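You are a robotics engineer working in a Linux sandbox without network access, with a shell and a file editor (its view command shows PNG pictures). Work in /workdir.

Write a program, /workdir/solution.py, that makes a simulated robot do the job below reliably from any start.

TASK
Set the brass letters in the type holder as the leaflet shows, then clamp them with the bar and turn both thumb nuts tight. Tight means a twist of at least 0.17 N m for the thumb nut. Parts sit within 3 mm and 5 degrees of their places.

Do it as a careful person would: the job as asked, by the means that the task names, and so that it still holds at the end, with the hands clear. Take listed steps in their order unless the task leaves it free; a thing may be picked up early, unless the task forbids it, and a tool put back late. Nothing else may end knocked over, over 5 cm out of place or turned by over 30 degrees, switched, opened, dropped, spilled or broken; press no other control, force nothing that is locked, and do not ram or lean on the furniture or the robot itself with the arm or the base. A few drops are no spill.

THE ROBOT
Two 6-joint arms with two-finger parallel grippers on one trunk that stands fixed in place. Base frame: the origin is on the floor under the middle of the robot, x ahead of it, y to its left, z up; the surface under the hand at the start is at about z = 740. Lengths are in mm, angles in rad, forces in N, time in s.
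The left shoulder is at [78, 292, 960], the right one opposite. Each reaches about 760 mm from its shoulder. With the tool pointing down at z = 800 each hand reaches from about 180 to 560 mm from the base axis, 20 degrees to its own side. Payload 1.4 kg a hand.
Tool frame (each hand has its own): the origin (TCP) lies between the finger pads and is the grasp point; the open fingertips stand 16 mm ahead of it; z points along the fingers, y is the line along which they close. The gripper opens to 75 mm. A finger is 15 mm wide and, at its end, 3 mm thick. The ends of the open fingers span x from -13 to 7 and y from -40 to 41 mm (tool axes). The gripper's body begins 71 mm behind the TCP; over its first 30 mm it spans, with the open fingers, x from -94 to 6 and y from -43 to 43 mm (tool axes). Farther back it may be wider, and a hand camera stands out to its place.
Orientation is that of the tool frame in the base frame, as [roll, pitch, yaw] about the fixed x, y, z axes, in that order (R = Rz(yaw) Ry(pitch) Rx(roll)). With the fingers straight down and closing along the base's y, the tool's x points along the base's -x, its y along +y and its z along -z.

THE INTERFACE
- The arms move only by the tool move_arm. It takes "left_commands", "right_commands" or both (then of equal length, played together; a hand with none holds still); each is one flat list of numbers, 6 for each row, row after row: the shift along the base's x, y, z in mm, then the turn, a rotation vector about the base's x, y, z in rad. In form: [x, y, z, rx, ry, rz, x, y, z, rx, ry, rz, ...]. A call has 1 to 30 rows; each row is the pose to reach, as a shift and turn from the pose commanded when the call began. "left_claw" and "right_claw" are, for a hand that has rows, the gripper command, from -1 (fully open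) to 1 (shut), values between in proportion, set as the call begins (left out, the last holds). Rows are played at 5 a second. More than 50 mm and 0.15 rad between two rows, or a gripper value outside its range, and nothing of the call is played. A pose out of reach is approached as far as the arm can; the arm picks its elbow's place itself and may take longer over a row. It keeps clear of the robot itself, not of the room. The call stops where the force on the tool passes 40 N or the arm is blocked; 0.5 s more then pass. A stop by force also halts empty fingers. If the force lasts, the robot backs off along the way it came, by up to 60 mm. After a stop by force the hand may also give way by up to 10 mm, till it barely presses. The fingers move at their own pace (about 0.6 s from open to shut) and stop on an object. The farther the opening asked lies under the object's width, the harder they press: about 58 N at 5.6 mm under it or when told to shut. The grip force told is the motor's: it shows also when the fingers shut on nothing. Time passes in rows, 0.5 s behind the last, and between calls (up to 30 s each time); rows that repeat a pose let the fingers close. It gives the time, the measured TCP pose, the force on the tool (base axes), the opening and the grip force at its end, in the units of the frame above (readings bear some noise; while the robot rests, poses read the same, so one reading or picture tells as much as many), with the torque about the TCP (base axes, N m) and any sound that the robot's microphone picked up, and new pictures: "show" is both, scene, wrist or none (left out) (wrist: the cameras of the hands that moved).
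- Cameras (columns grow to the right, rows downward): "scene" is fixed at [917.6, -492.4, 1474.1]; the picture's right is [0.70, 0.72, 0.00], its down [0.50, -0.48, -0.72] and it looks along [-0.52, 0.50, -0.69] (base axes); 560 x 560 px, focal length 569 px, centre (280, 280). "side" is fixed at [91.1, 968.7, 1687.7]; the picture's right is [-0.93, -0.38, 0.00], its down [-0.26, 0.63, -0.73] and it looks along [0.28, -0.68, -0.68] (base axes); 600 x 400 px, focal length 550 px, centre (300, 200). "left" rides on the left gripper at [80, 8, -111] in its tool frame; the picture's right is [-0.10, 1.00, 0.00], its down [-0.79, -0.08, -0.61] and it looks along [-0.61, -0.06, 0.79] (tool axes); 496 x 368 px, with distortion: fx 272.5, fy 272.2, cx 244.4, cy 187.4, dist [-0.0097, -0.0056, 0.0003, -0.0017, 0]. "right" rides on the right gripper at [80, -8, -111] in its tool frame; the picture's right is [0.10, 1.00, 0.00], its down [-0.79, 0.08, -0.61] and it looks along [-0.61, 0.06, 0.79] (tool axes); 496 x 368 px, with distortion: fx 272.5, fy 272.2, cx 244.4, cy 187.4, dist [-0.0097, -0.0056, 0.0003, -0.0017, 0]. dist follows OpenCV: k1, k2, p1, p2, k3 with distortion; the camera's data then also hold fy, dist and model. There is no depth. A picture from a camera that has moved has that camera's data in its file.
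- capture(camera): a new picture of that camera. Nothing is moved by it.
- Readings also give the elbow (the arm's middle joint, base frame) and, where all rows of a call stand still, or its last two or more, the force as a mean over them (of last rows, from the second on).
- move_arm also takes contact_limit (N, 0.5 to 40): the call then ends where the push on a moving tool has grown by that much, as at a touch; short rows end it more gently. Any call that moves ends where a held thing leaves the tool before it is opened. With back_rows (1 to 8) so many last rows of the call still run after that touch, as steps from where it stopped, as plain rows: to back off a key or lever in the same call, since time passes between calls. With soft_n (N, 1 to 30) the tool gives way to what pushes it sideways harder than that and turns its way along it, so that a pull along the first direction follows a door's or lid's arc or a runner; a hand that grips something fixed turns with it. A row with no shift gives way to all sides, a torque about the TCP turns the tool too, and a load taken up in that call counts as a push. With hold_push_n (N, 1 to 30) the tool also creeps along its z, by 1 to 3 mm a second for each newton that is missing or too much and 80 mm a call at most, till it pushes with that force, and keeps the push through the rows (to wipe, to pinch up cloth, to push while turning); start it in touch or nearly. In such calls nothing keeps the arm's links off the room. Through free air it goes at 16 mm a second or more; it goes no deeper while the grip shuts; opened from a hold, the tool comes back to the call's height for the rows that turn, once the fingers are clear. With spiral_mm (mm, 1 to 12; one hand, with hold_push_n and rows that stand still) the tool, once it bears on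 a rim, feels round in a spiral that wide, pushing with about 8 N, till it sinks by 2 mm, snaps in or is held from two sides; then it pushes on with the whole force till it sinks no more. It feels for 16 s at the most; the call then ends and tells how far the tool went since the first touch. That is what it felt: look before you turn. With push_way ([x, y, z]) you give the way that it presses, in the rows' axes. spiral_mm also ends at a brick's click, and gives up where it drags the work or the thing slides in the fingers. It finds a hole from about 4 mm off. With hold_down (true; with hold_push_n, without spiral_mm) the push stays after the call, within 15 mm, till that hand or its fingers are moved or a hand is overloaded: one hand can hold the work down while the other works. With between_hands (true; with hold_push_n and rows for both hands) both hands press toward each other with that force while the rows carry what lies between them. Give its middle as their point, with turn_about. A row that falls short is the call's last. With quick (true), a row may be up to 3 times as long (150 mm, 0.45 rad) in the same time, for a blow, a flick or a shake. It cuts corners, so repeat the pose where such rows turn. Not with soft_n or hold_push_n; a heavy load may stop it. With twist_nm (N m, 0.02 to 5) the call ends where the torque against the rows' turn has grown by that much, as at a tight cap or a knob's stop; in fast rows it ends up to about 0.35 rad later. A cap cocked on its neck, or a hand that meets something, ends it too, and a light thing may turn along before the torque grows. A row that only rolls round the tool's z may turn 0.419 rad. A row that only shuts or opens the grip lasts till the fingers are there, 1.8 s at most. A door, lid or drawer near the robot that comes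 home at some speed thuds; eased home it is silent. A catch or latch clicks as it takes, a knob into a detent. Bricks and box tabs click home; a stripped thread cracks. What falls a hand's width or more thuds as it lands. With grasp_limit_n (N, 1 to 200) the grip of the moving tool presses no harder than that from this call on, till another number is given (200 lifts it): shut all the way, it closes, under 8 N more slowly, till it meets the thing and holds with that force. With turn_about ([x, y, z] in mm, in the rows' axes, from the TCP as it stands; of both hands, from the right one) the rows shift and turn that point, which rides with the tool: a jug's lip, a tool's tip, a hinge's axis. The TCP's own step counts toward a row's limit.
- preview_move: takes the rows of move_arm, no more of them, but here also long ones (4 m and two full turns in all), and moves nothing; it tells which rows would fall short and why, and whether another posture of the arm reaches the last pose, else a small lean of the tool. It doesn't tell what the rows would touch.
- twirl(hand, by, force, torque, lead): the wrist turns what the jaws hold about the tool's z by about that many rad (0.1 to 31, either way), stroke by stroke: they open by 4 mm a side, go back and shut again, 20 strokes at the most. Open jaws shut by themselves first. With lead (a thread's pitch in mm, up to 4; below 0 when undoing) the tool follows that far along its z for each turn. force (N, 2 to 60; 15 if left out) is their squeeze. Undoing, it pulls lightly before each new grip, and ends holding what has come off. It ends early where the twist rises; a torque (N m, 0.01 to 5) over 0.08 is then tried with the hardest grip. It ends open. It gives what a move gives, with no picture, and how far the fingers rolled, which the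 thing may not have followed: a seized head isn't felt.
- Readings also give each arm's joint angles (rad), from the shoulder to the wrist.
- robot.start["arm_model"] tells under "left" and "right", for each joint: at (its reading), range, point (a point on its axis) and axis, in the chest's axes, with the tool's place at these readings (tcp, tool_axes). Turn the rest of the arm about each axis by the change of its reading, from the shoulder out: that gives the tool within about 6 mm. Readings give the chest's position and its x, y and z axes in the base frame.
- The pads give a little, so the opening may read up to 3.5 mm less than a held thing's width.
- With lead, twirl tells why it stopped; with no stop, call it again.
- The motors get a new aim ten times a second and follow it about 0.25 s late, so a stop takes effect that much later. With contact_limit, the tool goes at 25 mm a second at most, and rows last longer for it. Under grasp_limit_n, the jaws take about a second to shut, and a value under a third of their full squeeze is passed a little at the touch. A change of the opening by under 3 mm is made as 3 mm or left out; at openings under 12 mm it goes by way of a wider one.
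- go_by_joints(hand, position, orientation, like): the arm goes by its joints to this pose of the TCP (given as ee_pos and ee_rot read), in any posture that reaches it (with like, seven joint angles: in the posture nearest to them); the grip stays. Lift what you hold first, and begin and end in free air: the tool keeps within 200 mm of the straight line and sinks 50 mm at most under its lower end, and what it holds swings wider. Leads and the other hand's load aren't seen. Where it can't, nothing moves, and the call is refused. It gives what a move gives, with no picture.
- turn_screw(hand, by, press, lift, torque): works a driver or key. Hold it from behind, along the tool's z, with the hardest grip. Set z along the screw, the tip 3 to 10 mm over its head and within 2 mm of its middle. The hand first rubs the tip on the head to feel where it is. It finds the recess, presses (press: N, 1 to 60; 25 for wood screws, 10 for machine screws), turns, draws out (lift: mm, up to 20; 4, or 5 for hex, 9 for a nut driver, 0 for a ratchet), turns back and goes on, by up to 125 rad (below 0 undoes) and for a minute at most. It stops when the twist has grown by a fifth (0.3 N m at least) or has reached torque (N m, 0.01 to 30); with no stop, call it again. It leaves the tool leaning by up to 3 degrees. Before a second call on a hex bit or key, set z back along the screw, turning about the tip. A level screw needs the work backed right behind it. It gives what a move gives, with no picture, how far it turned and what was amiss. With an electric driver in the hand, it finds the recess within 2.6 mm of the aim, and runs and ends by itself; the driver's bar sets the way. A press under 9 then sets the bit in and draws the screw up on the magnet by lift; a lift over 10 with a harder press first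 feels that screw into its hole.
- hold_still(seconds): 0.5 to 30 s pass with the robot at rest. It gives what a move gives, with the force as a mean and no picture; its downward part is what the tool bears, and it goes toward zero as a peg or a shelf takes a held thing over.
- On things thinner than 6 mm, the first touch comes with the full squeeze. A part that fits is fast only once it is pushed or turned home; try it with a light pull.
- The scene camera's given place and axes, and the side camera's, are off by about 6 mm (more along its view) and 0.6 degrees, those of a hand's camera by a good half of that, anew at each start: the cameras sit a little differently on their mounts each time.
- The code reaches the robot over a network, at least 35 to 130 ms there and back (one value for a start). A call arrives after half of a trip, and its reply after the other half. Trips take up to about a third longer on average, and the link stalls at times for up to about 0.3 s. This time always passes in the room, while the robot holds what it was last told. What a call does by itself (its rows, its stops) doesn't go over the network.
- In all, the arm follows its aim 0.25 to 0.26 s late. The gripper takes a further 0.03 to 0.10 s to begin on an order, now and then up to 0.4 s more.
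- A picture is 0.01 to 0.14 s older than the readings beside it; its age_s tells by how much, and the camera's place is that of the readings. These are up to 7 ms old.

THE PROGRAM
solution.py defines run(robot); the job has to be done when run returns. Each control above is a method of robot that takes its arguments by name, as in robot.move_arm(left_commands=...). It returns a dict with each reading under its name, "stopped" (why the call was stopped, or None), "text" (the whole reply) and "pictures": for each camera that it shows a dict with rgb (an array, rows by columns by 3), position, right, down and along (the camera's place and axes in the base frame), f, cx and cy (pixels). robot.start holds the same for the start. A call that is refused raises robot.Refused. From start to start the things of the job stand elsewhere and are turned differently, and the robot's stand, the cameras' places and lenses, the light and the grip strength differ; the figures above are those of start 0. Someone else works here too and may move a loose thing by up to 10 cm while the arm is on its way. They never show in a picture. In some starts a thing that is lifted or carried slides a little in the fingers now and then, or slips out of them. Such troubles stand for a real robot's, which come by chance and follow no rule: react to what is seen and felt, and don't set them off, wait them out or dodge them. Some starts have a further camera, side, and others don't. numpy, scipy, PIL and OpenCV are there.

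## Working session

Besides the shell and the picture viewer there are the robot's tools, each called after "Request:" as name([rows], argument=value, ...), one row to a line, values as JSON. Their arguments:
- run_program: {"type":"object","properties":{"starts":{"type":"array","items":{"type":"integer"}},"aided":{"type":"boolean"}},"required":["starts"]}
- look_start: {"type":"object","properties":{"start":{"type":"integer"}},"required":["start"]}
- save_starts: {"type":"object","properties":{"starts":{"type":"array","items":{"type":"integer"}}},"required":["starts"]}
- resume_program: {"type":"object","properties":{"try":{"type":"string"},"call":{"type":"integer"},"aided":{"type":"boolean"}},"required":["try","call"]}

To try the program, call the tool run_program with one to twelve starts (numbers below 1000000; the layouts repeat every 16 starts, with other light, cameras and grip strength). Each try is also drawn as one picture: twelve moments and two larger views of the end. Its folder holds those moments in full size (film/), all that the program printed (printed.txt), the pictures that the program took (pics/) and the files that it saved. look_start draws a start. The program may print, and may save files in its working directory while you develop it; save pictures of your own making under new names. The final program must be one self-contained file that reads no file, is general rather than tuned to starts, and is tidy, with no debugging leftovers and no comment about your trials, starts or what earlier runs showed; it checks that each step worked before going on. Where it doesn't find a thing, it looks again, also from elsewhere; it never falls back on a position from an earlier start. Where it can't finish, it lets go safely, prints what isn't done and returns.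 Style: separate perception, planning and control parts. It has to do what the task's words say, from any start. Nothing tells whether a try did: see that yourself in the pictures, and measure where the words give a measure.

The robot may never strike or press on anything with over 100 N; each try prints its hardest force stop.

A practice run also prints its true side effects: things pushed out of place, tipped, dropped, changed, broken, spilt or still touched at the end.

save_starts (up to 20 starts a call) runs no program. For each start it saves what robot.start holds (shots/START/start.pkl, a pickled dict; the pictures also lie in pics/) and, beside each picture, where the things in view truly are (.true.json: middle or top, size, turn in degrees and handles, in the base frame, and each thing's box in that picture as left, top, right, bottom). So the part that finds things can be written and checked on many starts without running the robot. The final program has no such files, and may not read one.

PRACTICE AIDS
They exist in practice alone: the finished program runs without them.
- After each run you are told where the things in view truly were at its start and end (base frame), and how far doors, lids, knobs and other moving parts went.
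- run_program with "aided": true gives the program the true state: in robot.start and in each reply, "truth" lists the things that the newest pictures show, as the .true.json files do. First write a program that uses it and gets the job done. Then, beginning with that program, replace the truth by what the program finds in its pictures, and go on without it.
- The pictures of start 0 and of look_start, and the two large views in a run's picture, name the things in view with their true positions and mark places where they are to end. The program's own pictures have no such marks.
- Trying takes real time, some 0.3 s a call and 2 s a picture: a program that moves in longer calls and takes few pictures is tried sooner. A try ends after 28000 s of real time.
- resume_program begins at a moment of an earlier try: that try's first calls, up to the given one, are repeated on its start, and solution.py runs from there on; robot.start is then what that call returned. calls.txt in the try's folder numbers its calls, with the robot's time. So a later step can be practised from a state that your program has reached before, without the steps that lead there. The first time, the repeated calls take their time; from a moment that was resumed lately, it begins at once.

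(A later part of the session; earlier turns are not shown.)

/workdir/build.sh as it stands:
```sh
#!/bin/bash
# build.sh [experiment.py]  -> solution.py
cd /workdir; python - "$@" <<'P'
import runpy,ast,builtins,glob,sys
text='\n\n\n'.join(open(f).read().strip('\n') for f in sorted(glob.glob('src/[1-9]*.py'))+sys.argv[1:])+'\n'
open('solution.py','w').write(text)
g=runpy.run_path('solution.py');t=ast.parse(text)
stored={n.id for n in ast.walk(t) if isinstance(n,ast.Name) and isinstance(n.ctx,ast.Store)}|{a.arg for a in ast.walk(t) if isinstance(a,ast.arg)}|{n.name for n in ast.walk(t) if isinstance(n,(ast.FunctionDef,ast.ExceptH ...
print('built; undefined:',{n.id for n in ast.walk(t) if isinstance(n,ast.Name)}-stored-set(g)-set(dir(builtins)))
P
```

Request:
run_program(starts=[58,59,62,70,71,72,73,74,75,76,77,78])

```text
start 58: the program ran to its end; ended at 2008 s after 1111 calls; force stops 0; side effects: none; picture: runs/049_start58/film.png
truly, at the start (base frame, mm): type holder middle [430.0, -105.0, 758.0], turned -90.0 degrees; letter o block middle [530.0, 291.0, 763.0], turned 7.0 degrees; letter r block middle [476.0, 177.0, 763.0], turned 99.0 degrees; letter r block middle [497.0, -320.0, 763.0], turned -90.0 degrees; letter a block middle [485.0, 282.0, 763.0], turned -156.0 degrees; letter v block middle [302.0, -320.0, 763.0], turned -90.0 degrees; letter e block middle [527.0, 143.0, 763.0], turned 3.0 degrees; letter l block middle [231.0, 107.0, 755.0], turned 83.0 degrees; letter a block middle [242.0, 190.0, 755.0], turned 59.0 degrees; letter t block middle [367.0, -320.0, 763.0], turned -90.0 degrees; letter e block middle [493.0, 229.0, 763.0], turned -84.0 degrees; letter l block middle [228.0, 149.0, 755.0], turned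 104.0 degrees; letter i block middle [279.0, 334.0, 746.0], turned 12.0 degrees; letter e block middle [393.0, 146.0, 763.0], turned 104.0 degrees; letter r block middle [487.0, -544.0, 755.0], turned -127.0 degrees; clamp bar middle [400.0, -470.0, 760.0], turned 0.0 degrees
truly, at the end (base frame, mm): type holder middle [430.0, -105.0, 758.0], turned -90.0 degrees; letter o block middle [451.0, -165.0, 763.0], turned -90.0 degrees; letter r block middle [408.0, -53.0, 763.0], turned -90.0 degrees; letter r block middle [451.0, -144.0, 763.0], turned -90.0 degrees; letter a block middle [408.0, -159.0, 763.0], turned -90.0 degrees; letter v block middle [450.0, -83.0, 763.0], turned -90.0 degrees; letter e block middle [451.0, -63.0, 763.0], turned -90.0 degrees; letter l block middle [451.0, -46.0, 763.0], turned -90.0 degrees; letter a block middle [451.0, -104.0, 763.0], turned -90.0 degrees; letter t block middle [409.0, -139.0, 763.0], turned -90.0 degrees; letter e block middle [408.0, -120.0, 763.0], turned -90.0 degrees; letter l block middle [409.0, -103.0, 763.0], turned -90.0 degrees; letter i block middle [409.0, -88.0, 763.0], turned 90.0 degrees; letter e block middle [409.0, -72.0, 763.0], turned -90.0 degrees; letter r block middle [451.0, -124.0, 763.0], turned -90.0 degrees; clamp bar middle [429.0, -105.0, 763.0], turned 90.0 degrees
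The type is set and clamped.
END t2008 call 1111 mishaps 3 rows ['ORRAVEL', 'ATELIER'] F!(442,111,763) P!(312,177,763)

start 59: the program ran to its end; ended at 1909 s after 1062 calls; force stops 0; side effects: none; picture: runs/049_start59/film.png
truly, at the start (base frame, mm): type holder middle [430.0, -105.0, 758.0], turned -90.0 degrees; letter o block middle [371.0, 292.0, 763.0], turned 31.0 degrees; letter r block middle [256.0, 136.0, 763.0], turned 5.0 degrees; letter r block middle [497.0, -320.0, 763.0], turned -90.0 degrees; letter a block middle [532.0, 295.0, 755.0], turned -87.0 degrees; letter v block middle [302.0, -320.0, 763.0], turned -90.0 degrees; letter e block middle [482.0, 131.0, 763.0], turned -155.0 degrees; letter l block middle [249.0, 199.0, 763.0], turned 0.0 degrees; letter a block middle [307.0, 123.0, 763.0], turned -10.0 degrees; letter t block middle [367.0, -320.0, 763.0], turned -90.0 degrees; letter e block middle [365.0, 74.0, 763.0], turned 164.0 degrees; letter l block middle [336.0, 177.0, 763.0], turned 122.0 degrees; letter i block middle [292.0, 53.0, 746.0], turned 155.0 degrees; letter e block middle [434.0, 162.0, 763.0], turned -42.0 degrees; letter r block middle [395.0, -551.0, 755.0], turned -20.0 degrees; clamp bar middle [400.0, -470.0, 760.0], turned 0.0 degrees
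truly, at the end (base frame, mm): type holder middle [430.0, -105.0, 758.0], turned -90.0 degrees; letter o block middle [451.0, -165.0, 763.0], turned -90.0 degrees; letter r block middle [451.0, -124.0, 763.0], turned -90.0 degrees; letter r block middle [451.0, -144.0, 763.0], turned -90.0 degrees; letter a block middle [409.0, -159.0, 763.0], turned -90.0 degrees; letter v block middle [451.0, -83.0, 763.0], turned -90.0 degrees; letter e block middle [409.0, -72.0, 763.0], turned -90.0 degrees; letter l block middle [451.0, -45.0, 763.0], turned -90.0 degrees; letter a block middle [451.0, -104.0, 763.0], turned -90.0 degrees; letter t block middle [409.0, -139.0, 763.0], turned -90.0 degrees; letter e block middle [451.0, -63.0, 763.0], turned -90.0 degrees; letter l block middle [410.0, -103.0, 763.0], turned -90.0 degrees; letter i block middle [409.0, -88.0, 763.0], turned 90.0 degrees; letter e block middle [409.0, -120.0, 763.0], turned -90.0 degrees; letter r block middle [409.0, -53.0, 763.0], turned -90.0 degrees; clamp bar middle [430.0, -105.0, 763.0], turned 90.0 degrees
The type is set and clamped.
END t1909 call 1062 mishaps 1 rows ['ORRAVEL', 'ATELIER'] P!(290,192,763) F!(411,109,763)

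start 62: the program ran to its end; ended at 2733 s after 1514 calls; force stops 0; side effects: none; picture: runs/049_start62/film.png
truly, at the start (base frame, mm): type holder middle [480.0, -5.0, 758.0], turned -90.0 degrees; letter o block middle [463.0, 434.0, 750.0], turned -10.0 degrees; letter r block middle [532.0, 209.0, 763.0], turned 140.0 degrees; letter r block middle [547.0, -220.0, 763.0], turned -90.0 degrees; letter a block middle [505.0, 383.0, 763.0], turned -108.0 degrees; letter v block middle [352.0, -220.0, 763.0], turned -90.0 degrees; letter e block middle [277.0, 259.0, 755.0], turned -157.0 degrees; letter l block middle [395.0, 260.0, 763.0], turned -115.0 degrees; letter a block middle [523.0, 285.0, 763.0], turned 1.0 degrees; letter t block middle [281.0, -245.0, 755.0], turned -81.0 degrees; letter e block middle [536.0, 146.0, 749.0], turned -99.0 degrees; letter l block middle [593.0, 195.0, 763.0], turned 120.0 degrees; letter i block middle [446.0, 307.0, 763.0], turned 69.0 degrees; letter e block middle [592.0, 241.0, 763.0], turned -105.0 degrees; letter r block middle [482.0, -220.0, 763.0], turned -90.0 degrees; clamp bar middle [450.0, -370.0, 760.0], turned 0.0 degrees
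truly, at the end (base frame, mm): type holder middle [480.0, -5.0, 758.0], turned -90.0 degrees; letter o block middle [501.0, -65.0, 763.0], turned -90.0 degrees; letter r block middle [459.0, 47.0, 763.0], turned -90.0 degrees; letter r block middle [501.0, -24.0, 763.0], turned -90.0 degrees; letter a block middle [459.0, -59.0, 763.0], turned -90.0 degrees; letter v block middle [501.0, 17.0, 763.0], turned -90.0 degrees; letter e block middle [501.0, 37.0, 763.0], turned -90.0 degrees; letter l block middle [501.0, 55.0, 763.0], turned -90.0 degrees; letter a block middle [501.0, -4.0, 763.0], turned -90.0 degrees; letter t block middle [459.0, -39.0, 763.0], turned -90.0 degrees; letter e block middle [459.0, -20.0, 763.0], turned -90.0 degrees; letter l block middle [459.0, -3.0, 763.0], turned -90.0 degrees; letter i block middle [459.0, 12.0, 763.0], turned -90.0 degrees; letter e block middle [459.0, 28.0, 763.0], turned -90.0 degrees; letter r block middle [501.0, -44.0, 763.0], turned -90.0 degrees; clamp bar middle [479.0, -6.0, 763.0], turned 90.0 degrees
The type is set and clamped.
END t2733 call 1514 mishaps 10 rows ['ORRAVEL', 'ATELIER'] F!(490,215,763) P!(359,278,763)

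start 70: the program ran to its end; ended at 2835 s after 1511 calls; force stops 0; side effects: none; picture: runs/049_start70/film.png
truly, at the start (base frame, mm): type holder middle [530.0, -5.0, 758.0], turned -90.0 degrees; letter o block middle [485.0, 331.0, 763.0], turned -26.0 degrees; letter r block middle [355.0, 285.0, 763.0], turned -117.0 degrees; letter r block middle [597.0, -220.0, 763.0], turned -90.0 degrees; letter a block middle [431.0, 427.0, 750.0], turned 19.0 degrees; letter v block middle [330.0, -303.0, 755.0], turned -62.0 degrees; letter e block middle [512.0, 271.0, 763.0], turned 90.0 degrees; letter l block middle [464.0, 259.0, 763.0], turned 73.0 degrees; letter a block middle [403.0, 231.0, 763.0], turned 20.0 degrees; letter t block middle [616.0, -445.0, 755.0], turned 61.0 degrees; letter e block middle [616.0, 329.0, 763.0], turned 106.0 degrees; letter l block middle [354.0, 240.0, 763.0], turned 134.0 degrees; letter i block middle [411.0, 169.0, 763.0], turned 68.0 degrees; letter e block middle [593.0, 247.0, 763.0], turned 99.0 degrees; letter r block middle [416.0, -443.0, 755.0], turned -172.0 degrees; clamp bar middle [500.0, -370.0, 760.0], turned 0.0 degrees
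truly, at the end (base frame, mm): type holder middle [530.0, -5.0, 758.0], turned -90.0 degrees; letter o block middle [551.0, -65.0, 763.0], turned 90.0 degrees; letter r block middle [551.0, -24.0, 763.0], turned -90.0 degrees; letter r block middle [509.0, 47.0, 763.0], turned -90.0 degrees; letter a block middle [509.0, -59.0, 763.0], turned -90.0 degrees; letter v block middle [551.0, 17.0, 763.0], turned -90.0 degrees; letter e block middle [551.0, 37.0, 763.0], turned -90.0 degrees; letter l block middle [551.0, 54.0, 763.0], turned -90.0 degrees; letter a block middle [550.0, -4.0, 763.0], turned -90.0 degrees; letter t block middle [509.0, -39.0, 763.0], turned -90.0 degrees; letter e block middle [509.0, 28.0, 763.0], turned -90.0 degrees; letter l block middle [509.0, -3.0, 763.0], turned -90.0 degrees; letter i block middle [510.0, 12.0, 763.0], turned 90.0 degrees; letter e block middle [509.0, -20.0, 763.0], turned -90.0 degrees; letter r block middle [551.0, -44.0, 763.0], turned -90.0 degrees; clamp bar middle [529.0, -6.0, 763.0], turned 90.0 degrees
The type is set and clamped.
END t2834 call 1511 mishaps 7 rows ['ORRAVEL', 'ATELIER'] F!(530,211,763) P!(398,276,763)

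start 71: the program ran to its end; ended at 2057 s after 1128 calls; force stops 0; side effects: none; picture: runs/049_start71/film.png
truly, at the start (base frame, mm): type holder middle [430.0, -5.0, 758.0], turned -90.0 degrees; letter o block middle [503.0, 325.0, 763.0], turned 155.0 degrees; letter r block middle [259.0, 225.0, 763.0], turned 160.0 degrees; letter r block middle [497.0, -220.0, 763.0], turned -90.0 degrees; letter a block middle [214.0, 372.0, 750.0], turned -90.0 degrees; letter v block middle [302.0, -220.0, 763.0], turned -90.0 degrees; letter e block middle [531.0, 224.0, 763.0], turned 56.0 degrees; letter l block middle [389.0, 248.0, 763.0], turned -43.0 degrees; letter a block middle [572.0, 308.0, 750.0], turned 87.0 degrees; letter t block middle [367.0, -220.0, 763.0], turned -90.0 degrees; letter e block middle [455.0, 384.0, 763.0], turned -146.0 degrees; letter l block middle [463.0, 287.0, 763.0], turned 177.0 degrees; letter i block middle [390.0, 378.0, 763.0], turned 104.0 degrees; letter e block middle [423.0, 287.0, 763.0], turned 77.0 degrees; letter r block middle [432.0, -220.0, 763.0], turned -90.0 degrees; clamp bar middle [400.0, -370.0, 760.0], turned 0.0 degrees
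truly, at the end (base frame, mm): type holder middle [430.0, -5.0, 758.0], turned -90.0 degrees; letter o block middle [451.0, -65.0, 763.0], turned 90.0 degrees; letter r block middle [409.0, 47.0, 763.0], turned -90.0 degrees; letter r block middle [451.0, -24.0, 763.0], turned -90.0 degrees; letter a block middle [451.0, -4.0, 763.0], turned -90.0 degrees; letter v block middle [451.0, 17.0, 763.0], turned -90.0 degrees; letter e block middle [409.0, -21.0, 763.0], turned -90.0 degrees; letter l block middle [451.0, 54.0, 763.0], turned -90.0 degrees; letter a block middle [409.0, -59.0, 763.0], turned -90.0 degrees; letter t block middle [410.0, -39.0, 763.0], turned -90.0 degrees; letter e block middle [409.0, 28.0, 763.0], turned -90.0 degrees; letter l block middle [409.0, -3.0, 763.0], turned -90.0 degrees; letter i block middle [409.0, 12.0, 763.0], turned -90.0 degrees; letter e block middle [451.0, 37.0, 763.0], turned -90.0 degrees; letter r block middle [451.0, -44.0, 763.0], turned -90.0 degrees; clamp bar middle [429.0, -6.0, 763.0], turned 90.0 degrees
The type is set and clamped.
END t2057 call 1128 mishaps 3 rows ['ORRAVEL', 'ATELIER'] F!(441,215,763) P!(311,281,763)

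start 72: the program ran to its end; ended at 2115 s after 1185 calls; force stops 0; side effects: none; picture: runs/049_start72/film.png
truly, at the start (base frame, mm): type holder middle [530.0, -155.0, 758.0], turned -90.0 degrees; letter o block middle [438.0, 237.0, 763.0], turned -7.0 degrees; letter r block middle [353.0, 65.0, 755.0], turned 1.0 degrees; letter r block middle [565.0, -590.0, 755.0], turned 177.0 degrees; letter a block middle [545.0, 276.0, 750.0], turned -156.0 degrees; letter v block middle [337.0, -372.0, 759.0], turned 41.0 degrees; letter e block middle [650.0, 116.0, 763.0], turned 129.0 degrees; letter l block middle [432.0, 45.0, 763.0], turned -27.0 degrees; letter a block middle [459.0, 106.0, 763.0], turned -176.0 degrees; letter t block middle [458.0, -607.0, 755.0], turned 158.0 degrees; letter e block middle [650.0, 191.0, 763.0], turned -61.0 degrees; letter l block middle [495.0, 77.0, 763.0], turned -90.0 degrees; letter i block middle [480.0, 238.0, 763.0], turned -108.0 degrees; letter e block middle [506.0, 141.0, 763.0], turned 108.0 degrees; letter r block middle [532.0, -370.0, 763.0], turned -90.0 degrees; clamp bar middle [500.0, -520.0, 760.0], turned 0.0 degrees
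truly, at the end (base frame, mm): type holder middle [530.0, -155.0, 758.0], turned -90.0 degrees; letter o block middle [551.0, -215.0, 763.0], turned 90.0 degrees; letter r block middle [551.0, -174.0, 763.0], turned -90.0 degrees; letter r block middle [508.0, -103.0, 763.0], turned -90.0 degrees; letter a block middle [508.0, -209.0, 763.0], turned -90.0 degrees; letter v block middle [551.0, -133.0, 763.0], turned -90.0 degrees; letter e block middle [508.0, -170.0, 763.0], turned -90.0 degrees; letter l block middle [551.0, -95.0, 763.0], turned -90.0 degrees; letter a block middle [551.0, -154.0, 763.0], turned -90.0 degrees; letter t block middle [508.0, -189.0, 763.0], turned -90.0 degrees; letter e block middle [508.0, -122.0, 763.0], turned -90.0 degrees; letter l block middle [509.0, -153.0, 763.0], turned -90.0 degrees; letter i block middle [509.0, -138.0, 763.0], turned 90.0 degrees; letter e block middle [551.0, -113.0, 763.0], turned -90.0 degrees; letter r block middle [551.0, -194.0, 763.0], turned -90.0 degrees; clamp bar middle [529.0, -156.0, 763.0], turned 90.0 degrees
The type is set and clamped.
END t2115 call 1185 mishaps 1 rows ['ORRAVEL', 'ATELIER'] F!(540,74,763) P!(408,135,763)

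start 73: the program ran to its end; ended at 1833 s after 1028 calls; force stops 0; side effects: none; picture: runs/049_start73/film.png
truly, at the start (base frame, mm): type holder middle [380.0, -155.0, 758.0], turned -90.0 degrees; letter o block middle [455.0, 29.0, 763.0], turned -99.0 degrees; letter r block middle [305.0, 78.0, 763.0], turned -19.0 degrees; letter r block middle [447.0, -370.0, 763.0], turned -90.0 degrees; letter a block middle [424.0, 221.0, 763.0], turned 23.0 degrees; letter v block middle [307.0, -594.0, 755.0], turned -51.0 degrees; letter e block middle [412.0, 76.0, 763.0], turned 10.0 degrees; letter l block middle [198.0, 97.0, 763.0], turned -61.0 degrees; letter a block middle [303.0, 149.0, 763.0], turned 2.0 degrees; letter t block middle [317.0, -370.0, 763.0], turned -90.0 degrees; letter e block middle [366.0, 160.0, 763.0], turned 22.0 degrees; letter l block middle [213.0, 138.0, 763.0], turned -175.0 degrees; letter i block middle [532.0, 244.0, 750.0], turned -90.0 degrees; letter e block middle [482.0, 90.0, 763.0], turned -121.0 degrees; letter r block middle [382.0, -370.0, 763.0], turned -90.0 degrees; clamp bar middle [350.0, -520.0, 760.0], turned 0.0 degrees
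truly, at the end (base frame, mm): type holder middle [380.0, -155.0, 758.0], turned -90.0 degrees; letter o block middle [401.0, -215.0, 763.0], turned -90.0 degrees; letter r block middle [359.0, -102.0, 763.0], turned -90.0 degrees; letter r block middle [401.0, -194.0, 763.0], turned -90.0 degrees; letter a block middle [358.0, -209.0, 763.0], turned -90.0 degrees; letter v block middle [401.0, -133.0, 763.0], turned -90.0 degrees; letter e block middle [358.0, -170.0, 763.0], turned -90.0 degrees; letter l block middle [359.0, -153.0, 763.0], turned -90.0 degrees; letter a block middle [401.0, -154.0, 763.0], turned -90.0 degrees; letter t block middle [358.0, -189.0, 763.0], turned -90.0 degrees; letter e block middle [401.0, -113.0, 763.0], turned -90.0 degrees; letter l block middle [401.0, -95.0, 763.0], turned -90.0 degrees; letter i block middle [359.0, -138.0, 763.0], turned 90.0 degrees; letter e block middle [359.0, -122.0, 763.0], turned -90.0 degrees; letter r block middle [401.0, -174.0, 763.0], turned -90.0 degrees; clamp bar middle [379.0, -156.0, 763.0], turned 90.0 degrees
The type is set and clamped.
END t1833 call 1028 mishaps 0 rows ['ORRAVEL', 'ATELIER'] F!(370,66,763) P!(242,137,763)

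start 74: the program ran to its end; ended at 2074 s after 1130 calls; force stops 0; side effects: none; picture: runs/049_start74/film.png
truly, at the start (base frame, mm): type holder middle [430.0, -105.0, 758.0], turned -90.0 degrees; letter o block middle [530.0, 291.0, 763.0], turned 7.0 degrees; letter r block middle [475.0, 177.0, 763.0], turned 99.0 degrees; letter r block middle [497.0, -320.0, 763.0], turned -90.0 degrees; letter a block middle [484.0, 283.0, 763.0], turned -156.0 degrees; letter v block middle [302.0, -320.0, 763.0], turned -90.0 degrees; letter e block middle [527.0, 143.0, 763.0], turned 3.0 degrees; letter l block middle [231.0, 108.0, 755.0], turned 84.0 degrees; letter a block middle [242.0, 190.0, 755.0], turned 59.0 degrees; letter t block middle [367.0, -320.0, 763.0], turned -90.0 degrees; letter e block middle [492.0, 230.0, 763.0], turned -84.0 degrees; letter l block middle [228.0, 149.0, 755.0], turned 104.0 degrees; letter i block middle [279.0, 334.0, 746.0], turned 12.0 degrees; letter e block middle [393.0, 146.0, 763.0], turned 104.0 degrees; letter r block middle [487.0, -544.0, 755.0], turned -127.0 degrees; clamp bar middle [400.0, -470.0, 760.0], turned 0.0 degrees
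truly, at the end (base frame, mm): type holder middle [430.0, -105.0, 758.0], turned -90.0 degrees; letter o block middle [450.0, -165.0, 763.0], turned -90.0 degrees; letter r block middle [409.0, -53.0, 763.0], turned -90.0 degrees; letter r block middle [451.0, -144.0, 763.0], turned -90.0 degrees; letter a block middle [451.0, -104.0, 763.0], turned -90.0 degrees; letter v block middle [451.0, -83.0, 763.0], turned -90.0 degrees; letter e block middle [409.0, -120.0, 763.0], turned -90.0 degrees; letter l block middle [451.0, -45.0, 763.0], turned -90.0 degrees; letter a block middle [409.0, -159.0, 763.0], turned -90.0 degrees; letter t block middle [409.0, -139.0, 763.0], turned -90.0 degrees; letter e block middle [451.0, -63.0, 763.0], turned -90.0 degrees; letter l block middle [409.0, -103.0, 763.0], turned -90.0 degrees; letter i block middle [409.0, -88.0, 763.0], turned 90.0 degrees; letter e block middle [409.0, -72.0, 763.0], turned -90.0 degrees; letter r block middle [451.0, -124.0, 763.0], turned -90.0 degrees; clamp bar middle [430.0, -104.0, 763.0], turned 90.0 degrees
The type is set and clamped.
END t2074 call 1130 mishaps 1 rows ['ORRAVEL', 'ATELIER'] F!(443,110,763) P!(313,177,763) lump?(512,60,753)

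start 75: the program ran to its end; ended at 1873 s after 1034 calls; force stops 0; side effects: none; picture: runs/049_start75/film.png
truly, at the start (base frame, mm): type holder middle [430.0, -105.0, 758.0], turned -90.0 degrees; letter o block middle [371.0, 292.0, 763.0], turned 31.0 degrees; letter r block middle [256.0, 136.0, 763.0], turned 5.0 degrees; letter r block middle [497.0, -320.0, 763.0], turned -90.0 degrees; letter a block middle [532.0, 295.0, 755.0], turned -87.0 degrees; letter v block middle [302.0, -320.0, 763.0], turned -90.0 degrees; letter e block middle [482.0, 131.0, 763.0], turned -155.0 degrees; letter l block middle [249.0, 199.0, 763.0], turned 0.0 degrees; letter a block middle [307.0, 123.0, 763.0], turned -10.0 degrees; letter t block middle [367.0, -320.0, 763.0], turned -90.0 degrees; letter e block middle [365.0, 74.0, 763.0], turned 164.0 degrees; letter l block middle [336.0, 177.0, 763.0], turned 122.0 degrees; letter i block middle [292.0, 53.0, 746.0], turned 155.0 degrees; letter e block middle [434.0, 162.0, 763.0], turned -42.0 degrees; letter r block middle [395.0, -551.0, 755.0], turned -20.0 degrees; clamp bar middle [400.0, -470.0, 760.0], turned 0.0 degrees
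truly, at the end (base frame, mm): type holder middle [430.0, -105.0, 758.0], turned -90.0 degrees; letter o block middle [451.0, -165.0, 763.0], turned -90.0 degrees; letter r block middle [409.0, -53.0, 763.0], turned -90.0 degrees; letter r block middle [451.0, -144.0, 763.0], turned -90.0 degrees; letter a block middle [409.0, -159.0, 763.0], turned -90.0 degrees; letter v block middle [451.0, -83.0, 763.0], turned -90.0 degrees; letter e block middle [409.0, -72.0, 763.0], turned -90.0 degrees; letter l block middle [409.0, -103.0, 763.0], turned -90.0 degrees; letter a block middle [451.0, -104.0, 763.0], turned -90.0 degrees; letter t block middle [408.0, -139.0, 763.0], turned -90.0 degrees; letter e block middle [451.0, -63.0, 763.0], turned -90.0 degrees; letter l block middle [451.0, -45.0, 763.0], turned -90.0 degrees; letter i block middle [409.0, -88.0, 763.0], turned 90.0 degrees; letter e block middle [409.0, -120.0, 763.0], turned -90.0 degrees; letter r block middle [451.0, -124.0, 763.0], turned -90.0 degrees; clamp bar middle [430.0, -105.0, 763.0], turned 90.0 degrees
The type is set and clamped.
END t1873 call 1034 mishaps 2 rows ['ORRAVEL', 'ATELIER'] P!(287,190,763) F!(408,109,763)

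start 76: the program ran to its end; ended at 1989 s after 1086 calls; force stops 0; side effects: none; picture: runs/049_start76/film.png
truly, at the start (base frame, mm): type holder middle [380.0, -55.0, 758.0], turned -90.0 degrees; letter o block middle [210.0, 345.0, 763.0], turned -43.0 degrees; letter r block middle [377.0, 242.0, 763.0], turned -121.0 degrees; letter r block middle [403.0, -502.0, 755.0], turned 167.0 degrees; letter a block middle [434.0, 331.0, 763.0], turned -118.0 degrees; letter v block middle [252.0, -270.0, 763.0], turned -90.0 degrees; letter e block middle [180.0, 249.0, 755.0], turned -57.0 degrees; letter l block middle [318.0, 235.0, 763.0], turned -90.0 degrees; letter a block middle [487.0, 219.0, 763.0], turned -48.0 degrees; letter t block middle [317.0, -270.0, 763.0], turned -90.0 degrees; letter e block middle [465.0, 284.0, 763.0], turned -37.0 degrees; letter l block middle [250.0, 192.0, 763.0], turned 22.0 degrees; letter i block middle [519.0, 313.0, 746.0], turned -136.0 degrees; letter e block middle [441.0, 234.0, 763.0], turned -29.0 degrees; letter r block middle [382.0, -270.0, 763.0], turned -90.0 degrees; clamp bar middle [350.0, -420.0, 760.0], turned 0.0 degrees
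truly, at the end (base frame, mm): type holder middle [380.0, -55.0, 758.0], turned -90.0 degrees; letter o block middle [401.0, -115.0, 763.0], turned -90.0 degrees; letter r block middle [359.0, -3.0, 763.0], turned -90.0 degrees; letter r block middle [401.0, -74.0, 763.0], turned -90.0 degrees; letter a block middle [359.0, -109.0, 763.0], turned -90.0 degrees; letter v block middle [401.0, -33.0, 763.0], turned -90.0 degrees; letter e block middle [359.0, -22.0, 763.0], turned -90.0 degrees; letter l block middle [401.0, 4.0, 763.0], turned -90.0 degrees; letter a block middle [401.0, -54.0, 763.0], turned -90.0 degrees; letter t block middle [358.0, -89.0, 763.0], turned -90.0 degrees; letter e block middle [359.0, -70.0, 763.0], turned -90.0 degrees; letter l block middle [359.0, -53.0, 763.0], turned -90.0 degrees; letter i block middle [359.0, -38.0, 763.0], turned 90.0 degrees; letter e block middle [401.0, -13.0, 763.0], turned -90.0 degrees; letter r block middle [401.0, -94.0, 763.0], turned -90.0 degrees; clamp bar middle [379.0, -56.0, 763.0], turned 90.0 degrees
The type is set and clamped.
END t1989 call 1086 mishaps 9 rows ['ORRAVEL', 'ATELIER'] F!(387,168,763) P!(256,236,763)

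start 77: the program ran to its end; ended at 2255 s after 1220 calls; force stops 0; side effects: none; picture: runs/049_start77/film.png
truly, at the start (base frame, mm): type holder middle [380.0, -55.0, 758.0], turned -90.0 degrees; letter o block middle [178.0, 261.0, 750.0], turned 129.0 degrees; letter r block middle [321.0, 246.0, 763.0], turned -28.0 degrees; letter r block middle [447.0, -270.0, 763.0], turned -90.0 degrees; letter a block middle [421.0, 299.0, 763.0], turned -44.0 degrees; letter v block middle [252.0, -270.0, 763.0], turned -90.0 degrees; letter e block middle [397.0, 247.0, 763.0], turned -33.0 degrees; letter l block middle [435.0, 167.0, 763.0], turned 21.0 degrees; letter a block middle [177.0, 178.0, 750.0], turned -2.0 degrees; letter t block middle [193.0, -489.0, 755.0], turned 178.0 degrees; letter e block middle [342.0, 135.0, 763.0], turned -69.0 degrees; letter l block middle [179.0, 221.0, 755.0], turned 99.0 degrees; letter i block middle [283.0, 271.0, 763.0], turned 149.0 degrees; letter e block middle [517.0, 224.0, 749.0], turned -168.0 degrees; letter r block middle [417.0, -505.0, 755.0], turned 19.0 degrees; clamp bar middle [350.0, -420.0, 760.0], turned 0.0 degrees
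truly, at the end (base frame, mm): type holder middle [380.0, -55.0, 758.0], turned -90.0 degrees; letter o block middle [401.0, -115.0, 763.0], turned 90.0 degrees; letter r block middle [401.0, -74.0, 763.0], turned -90.0 degrees; letter r block middle [401.0, -94.0, 763.0], turned -90.0 degrees; letter a block middle [359.0, -109.0, 763.0], turned -90.0 degrees; letter v block middle [401.0, -33.0, 763.0], turned -90.0 degrees; letter e block middle [401.0, -13.0, 763.0], turned -90.0 degrees; letter l block middle [401.0, 4.0, 763.0], turned -90.0 degrees; letter a block middle [401.0, -54.0, 763.0], turned -90.0 degrees; letter t block middle [359.0, -89.0, 763.0], turned -90.0 degrees; letter e block middle [359.0, -70.0, 763.0], turned -90.0 degrees; letter l block middle [358.0, -53.0, 763.0], turned -90.0 degrees; letter i block middle [359.0, -38.0, 763.0], turned 90.0 degrees; letter e block middle [359.0, -22.0, 763.0], turned -90.0 degrees; letter r block middle [358.0, -3.0, 763.0], turned -90.0 degrees; clamp bar middle [379.0, -56.0, 763.0], turned 90.0 degrees
The type is set and clamped.
END t2255 call 1220 mishaps 3 rows ['ORRAVEL', 'ATELIER'] F!(386,157,763) P!(259,229,763)

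start 78: the program ran to its end; ended at 2669 s after 1470 calls; force stops 0; side effects: none; picture: runs/049_start78/film.png
truly, at the start (base frame, mm): type holder middle [480.0, -5.0, 758.0], turned -90.0 degrees; letter o block middle [463.0, 434.0, 750.0], turned -10.0 degrees; letter r block middle [532.0, 209.0, 763.0], turned 140.0 degrees; letter r block middle [547.0, -220.0, 763.0], turned -90.0 degrees; letter a block middle [505.0, 383.0, 763.0], turned -108.0 degrees; letter v block middle [352.0, -220.0, 763.0], turned -90.0 degrees; letter e block middle [277.0, 259.0, 755.0], turned -157.0 degrees; letter l block middle [395.0, 260.0, 763.0], turned -115.0 degrees; letter a block middle [523.0, 285.0, 763.0], turned 1.0 degrees; letter t block middle [281.0, -245.0, 755.0], turned -81.0 degrees; letter e block middle [536.0, 146.0, 749.0], turned -99.0 degrees; letter l block middle [593.0, 195.0, 763.0], turned 120.0 degrees; letter i block middle [446.0, 307.0, 763.0], turned 69.0 degrees; letter e block middle [592.0, 241.0, 763.0], turned -105.0 degrees; letter r block middle [482.0, -220.0, 763.0], turned -90.0 degrees; clamp bar middle [450.0, -370.0, 760.0], turned 0.0 degrees
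truly, at the end (base frame, mm): type holder middle [480.0, -5.0, 758.0], turned -90.0 degrees; letter o block middle [500.0, -65.0, 763.0], turned -90.0 degrees; letter r block middle [459.0, 47.0, 763.0], turned -90.0 degrees; letter r block middle [501.0, -24.0, 763.0], turned -90.0 degrees; letter a block middle [459.0, -59.0, 763.0], turned -90.0 degrees; letter v block middle [501.0, 17.0, 763.0], turned -90.0 degrees; letter e block middle [501.0, 37.0, 763.0], turned -90.0 degrees; letter l block middle [501.0, 55.0, 763.0], turned -90.0 degrees; letter a block middle [501.0, -4.0, 763.0], turned -90.0 degrees; letter t block middle [459.0, -39.0, 763.0], turned -90.0 degrees; letter e block middle [459.0, -20.0, 763.0], turned -90.0 degrees; letter l block middle [459.0, -3.0, 763.0], turned -90.0 degrees; letter i block middle [459.0, 12.0, 763.0], turned -90.0 degrees; letter e block middle [459.0, 28.0, 763.0], turned -90.0 degrees; letter r block middle [501.0, -44.0, 763.0], turned -90.0 degrees; clamp bar middle [481.0, -5.0, 763.0], turned 90.0 degrees
The type is set and clamped.
END t2668 call 1470 mishaps 8 rows ['ORRAVEL', 'ATELIER'] F!(489,216,763) P!(358,279,763)
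```

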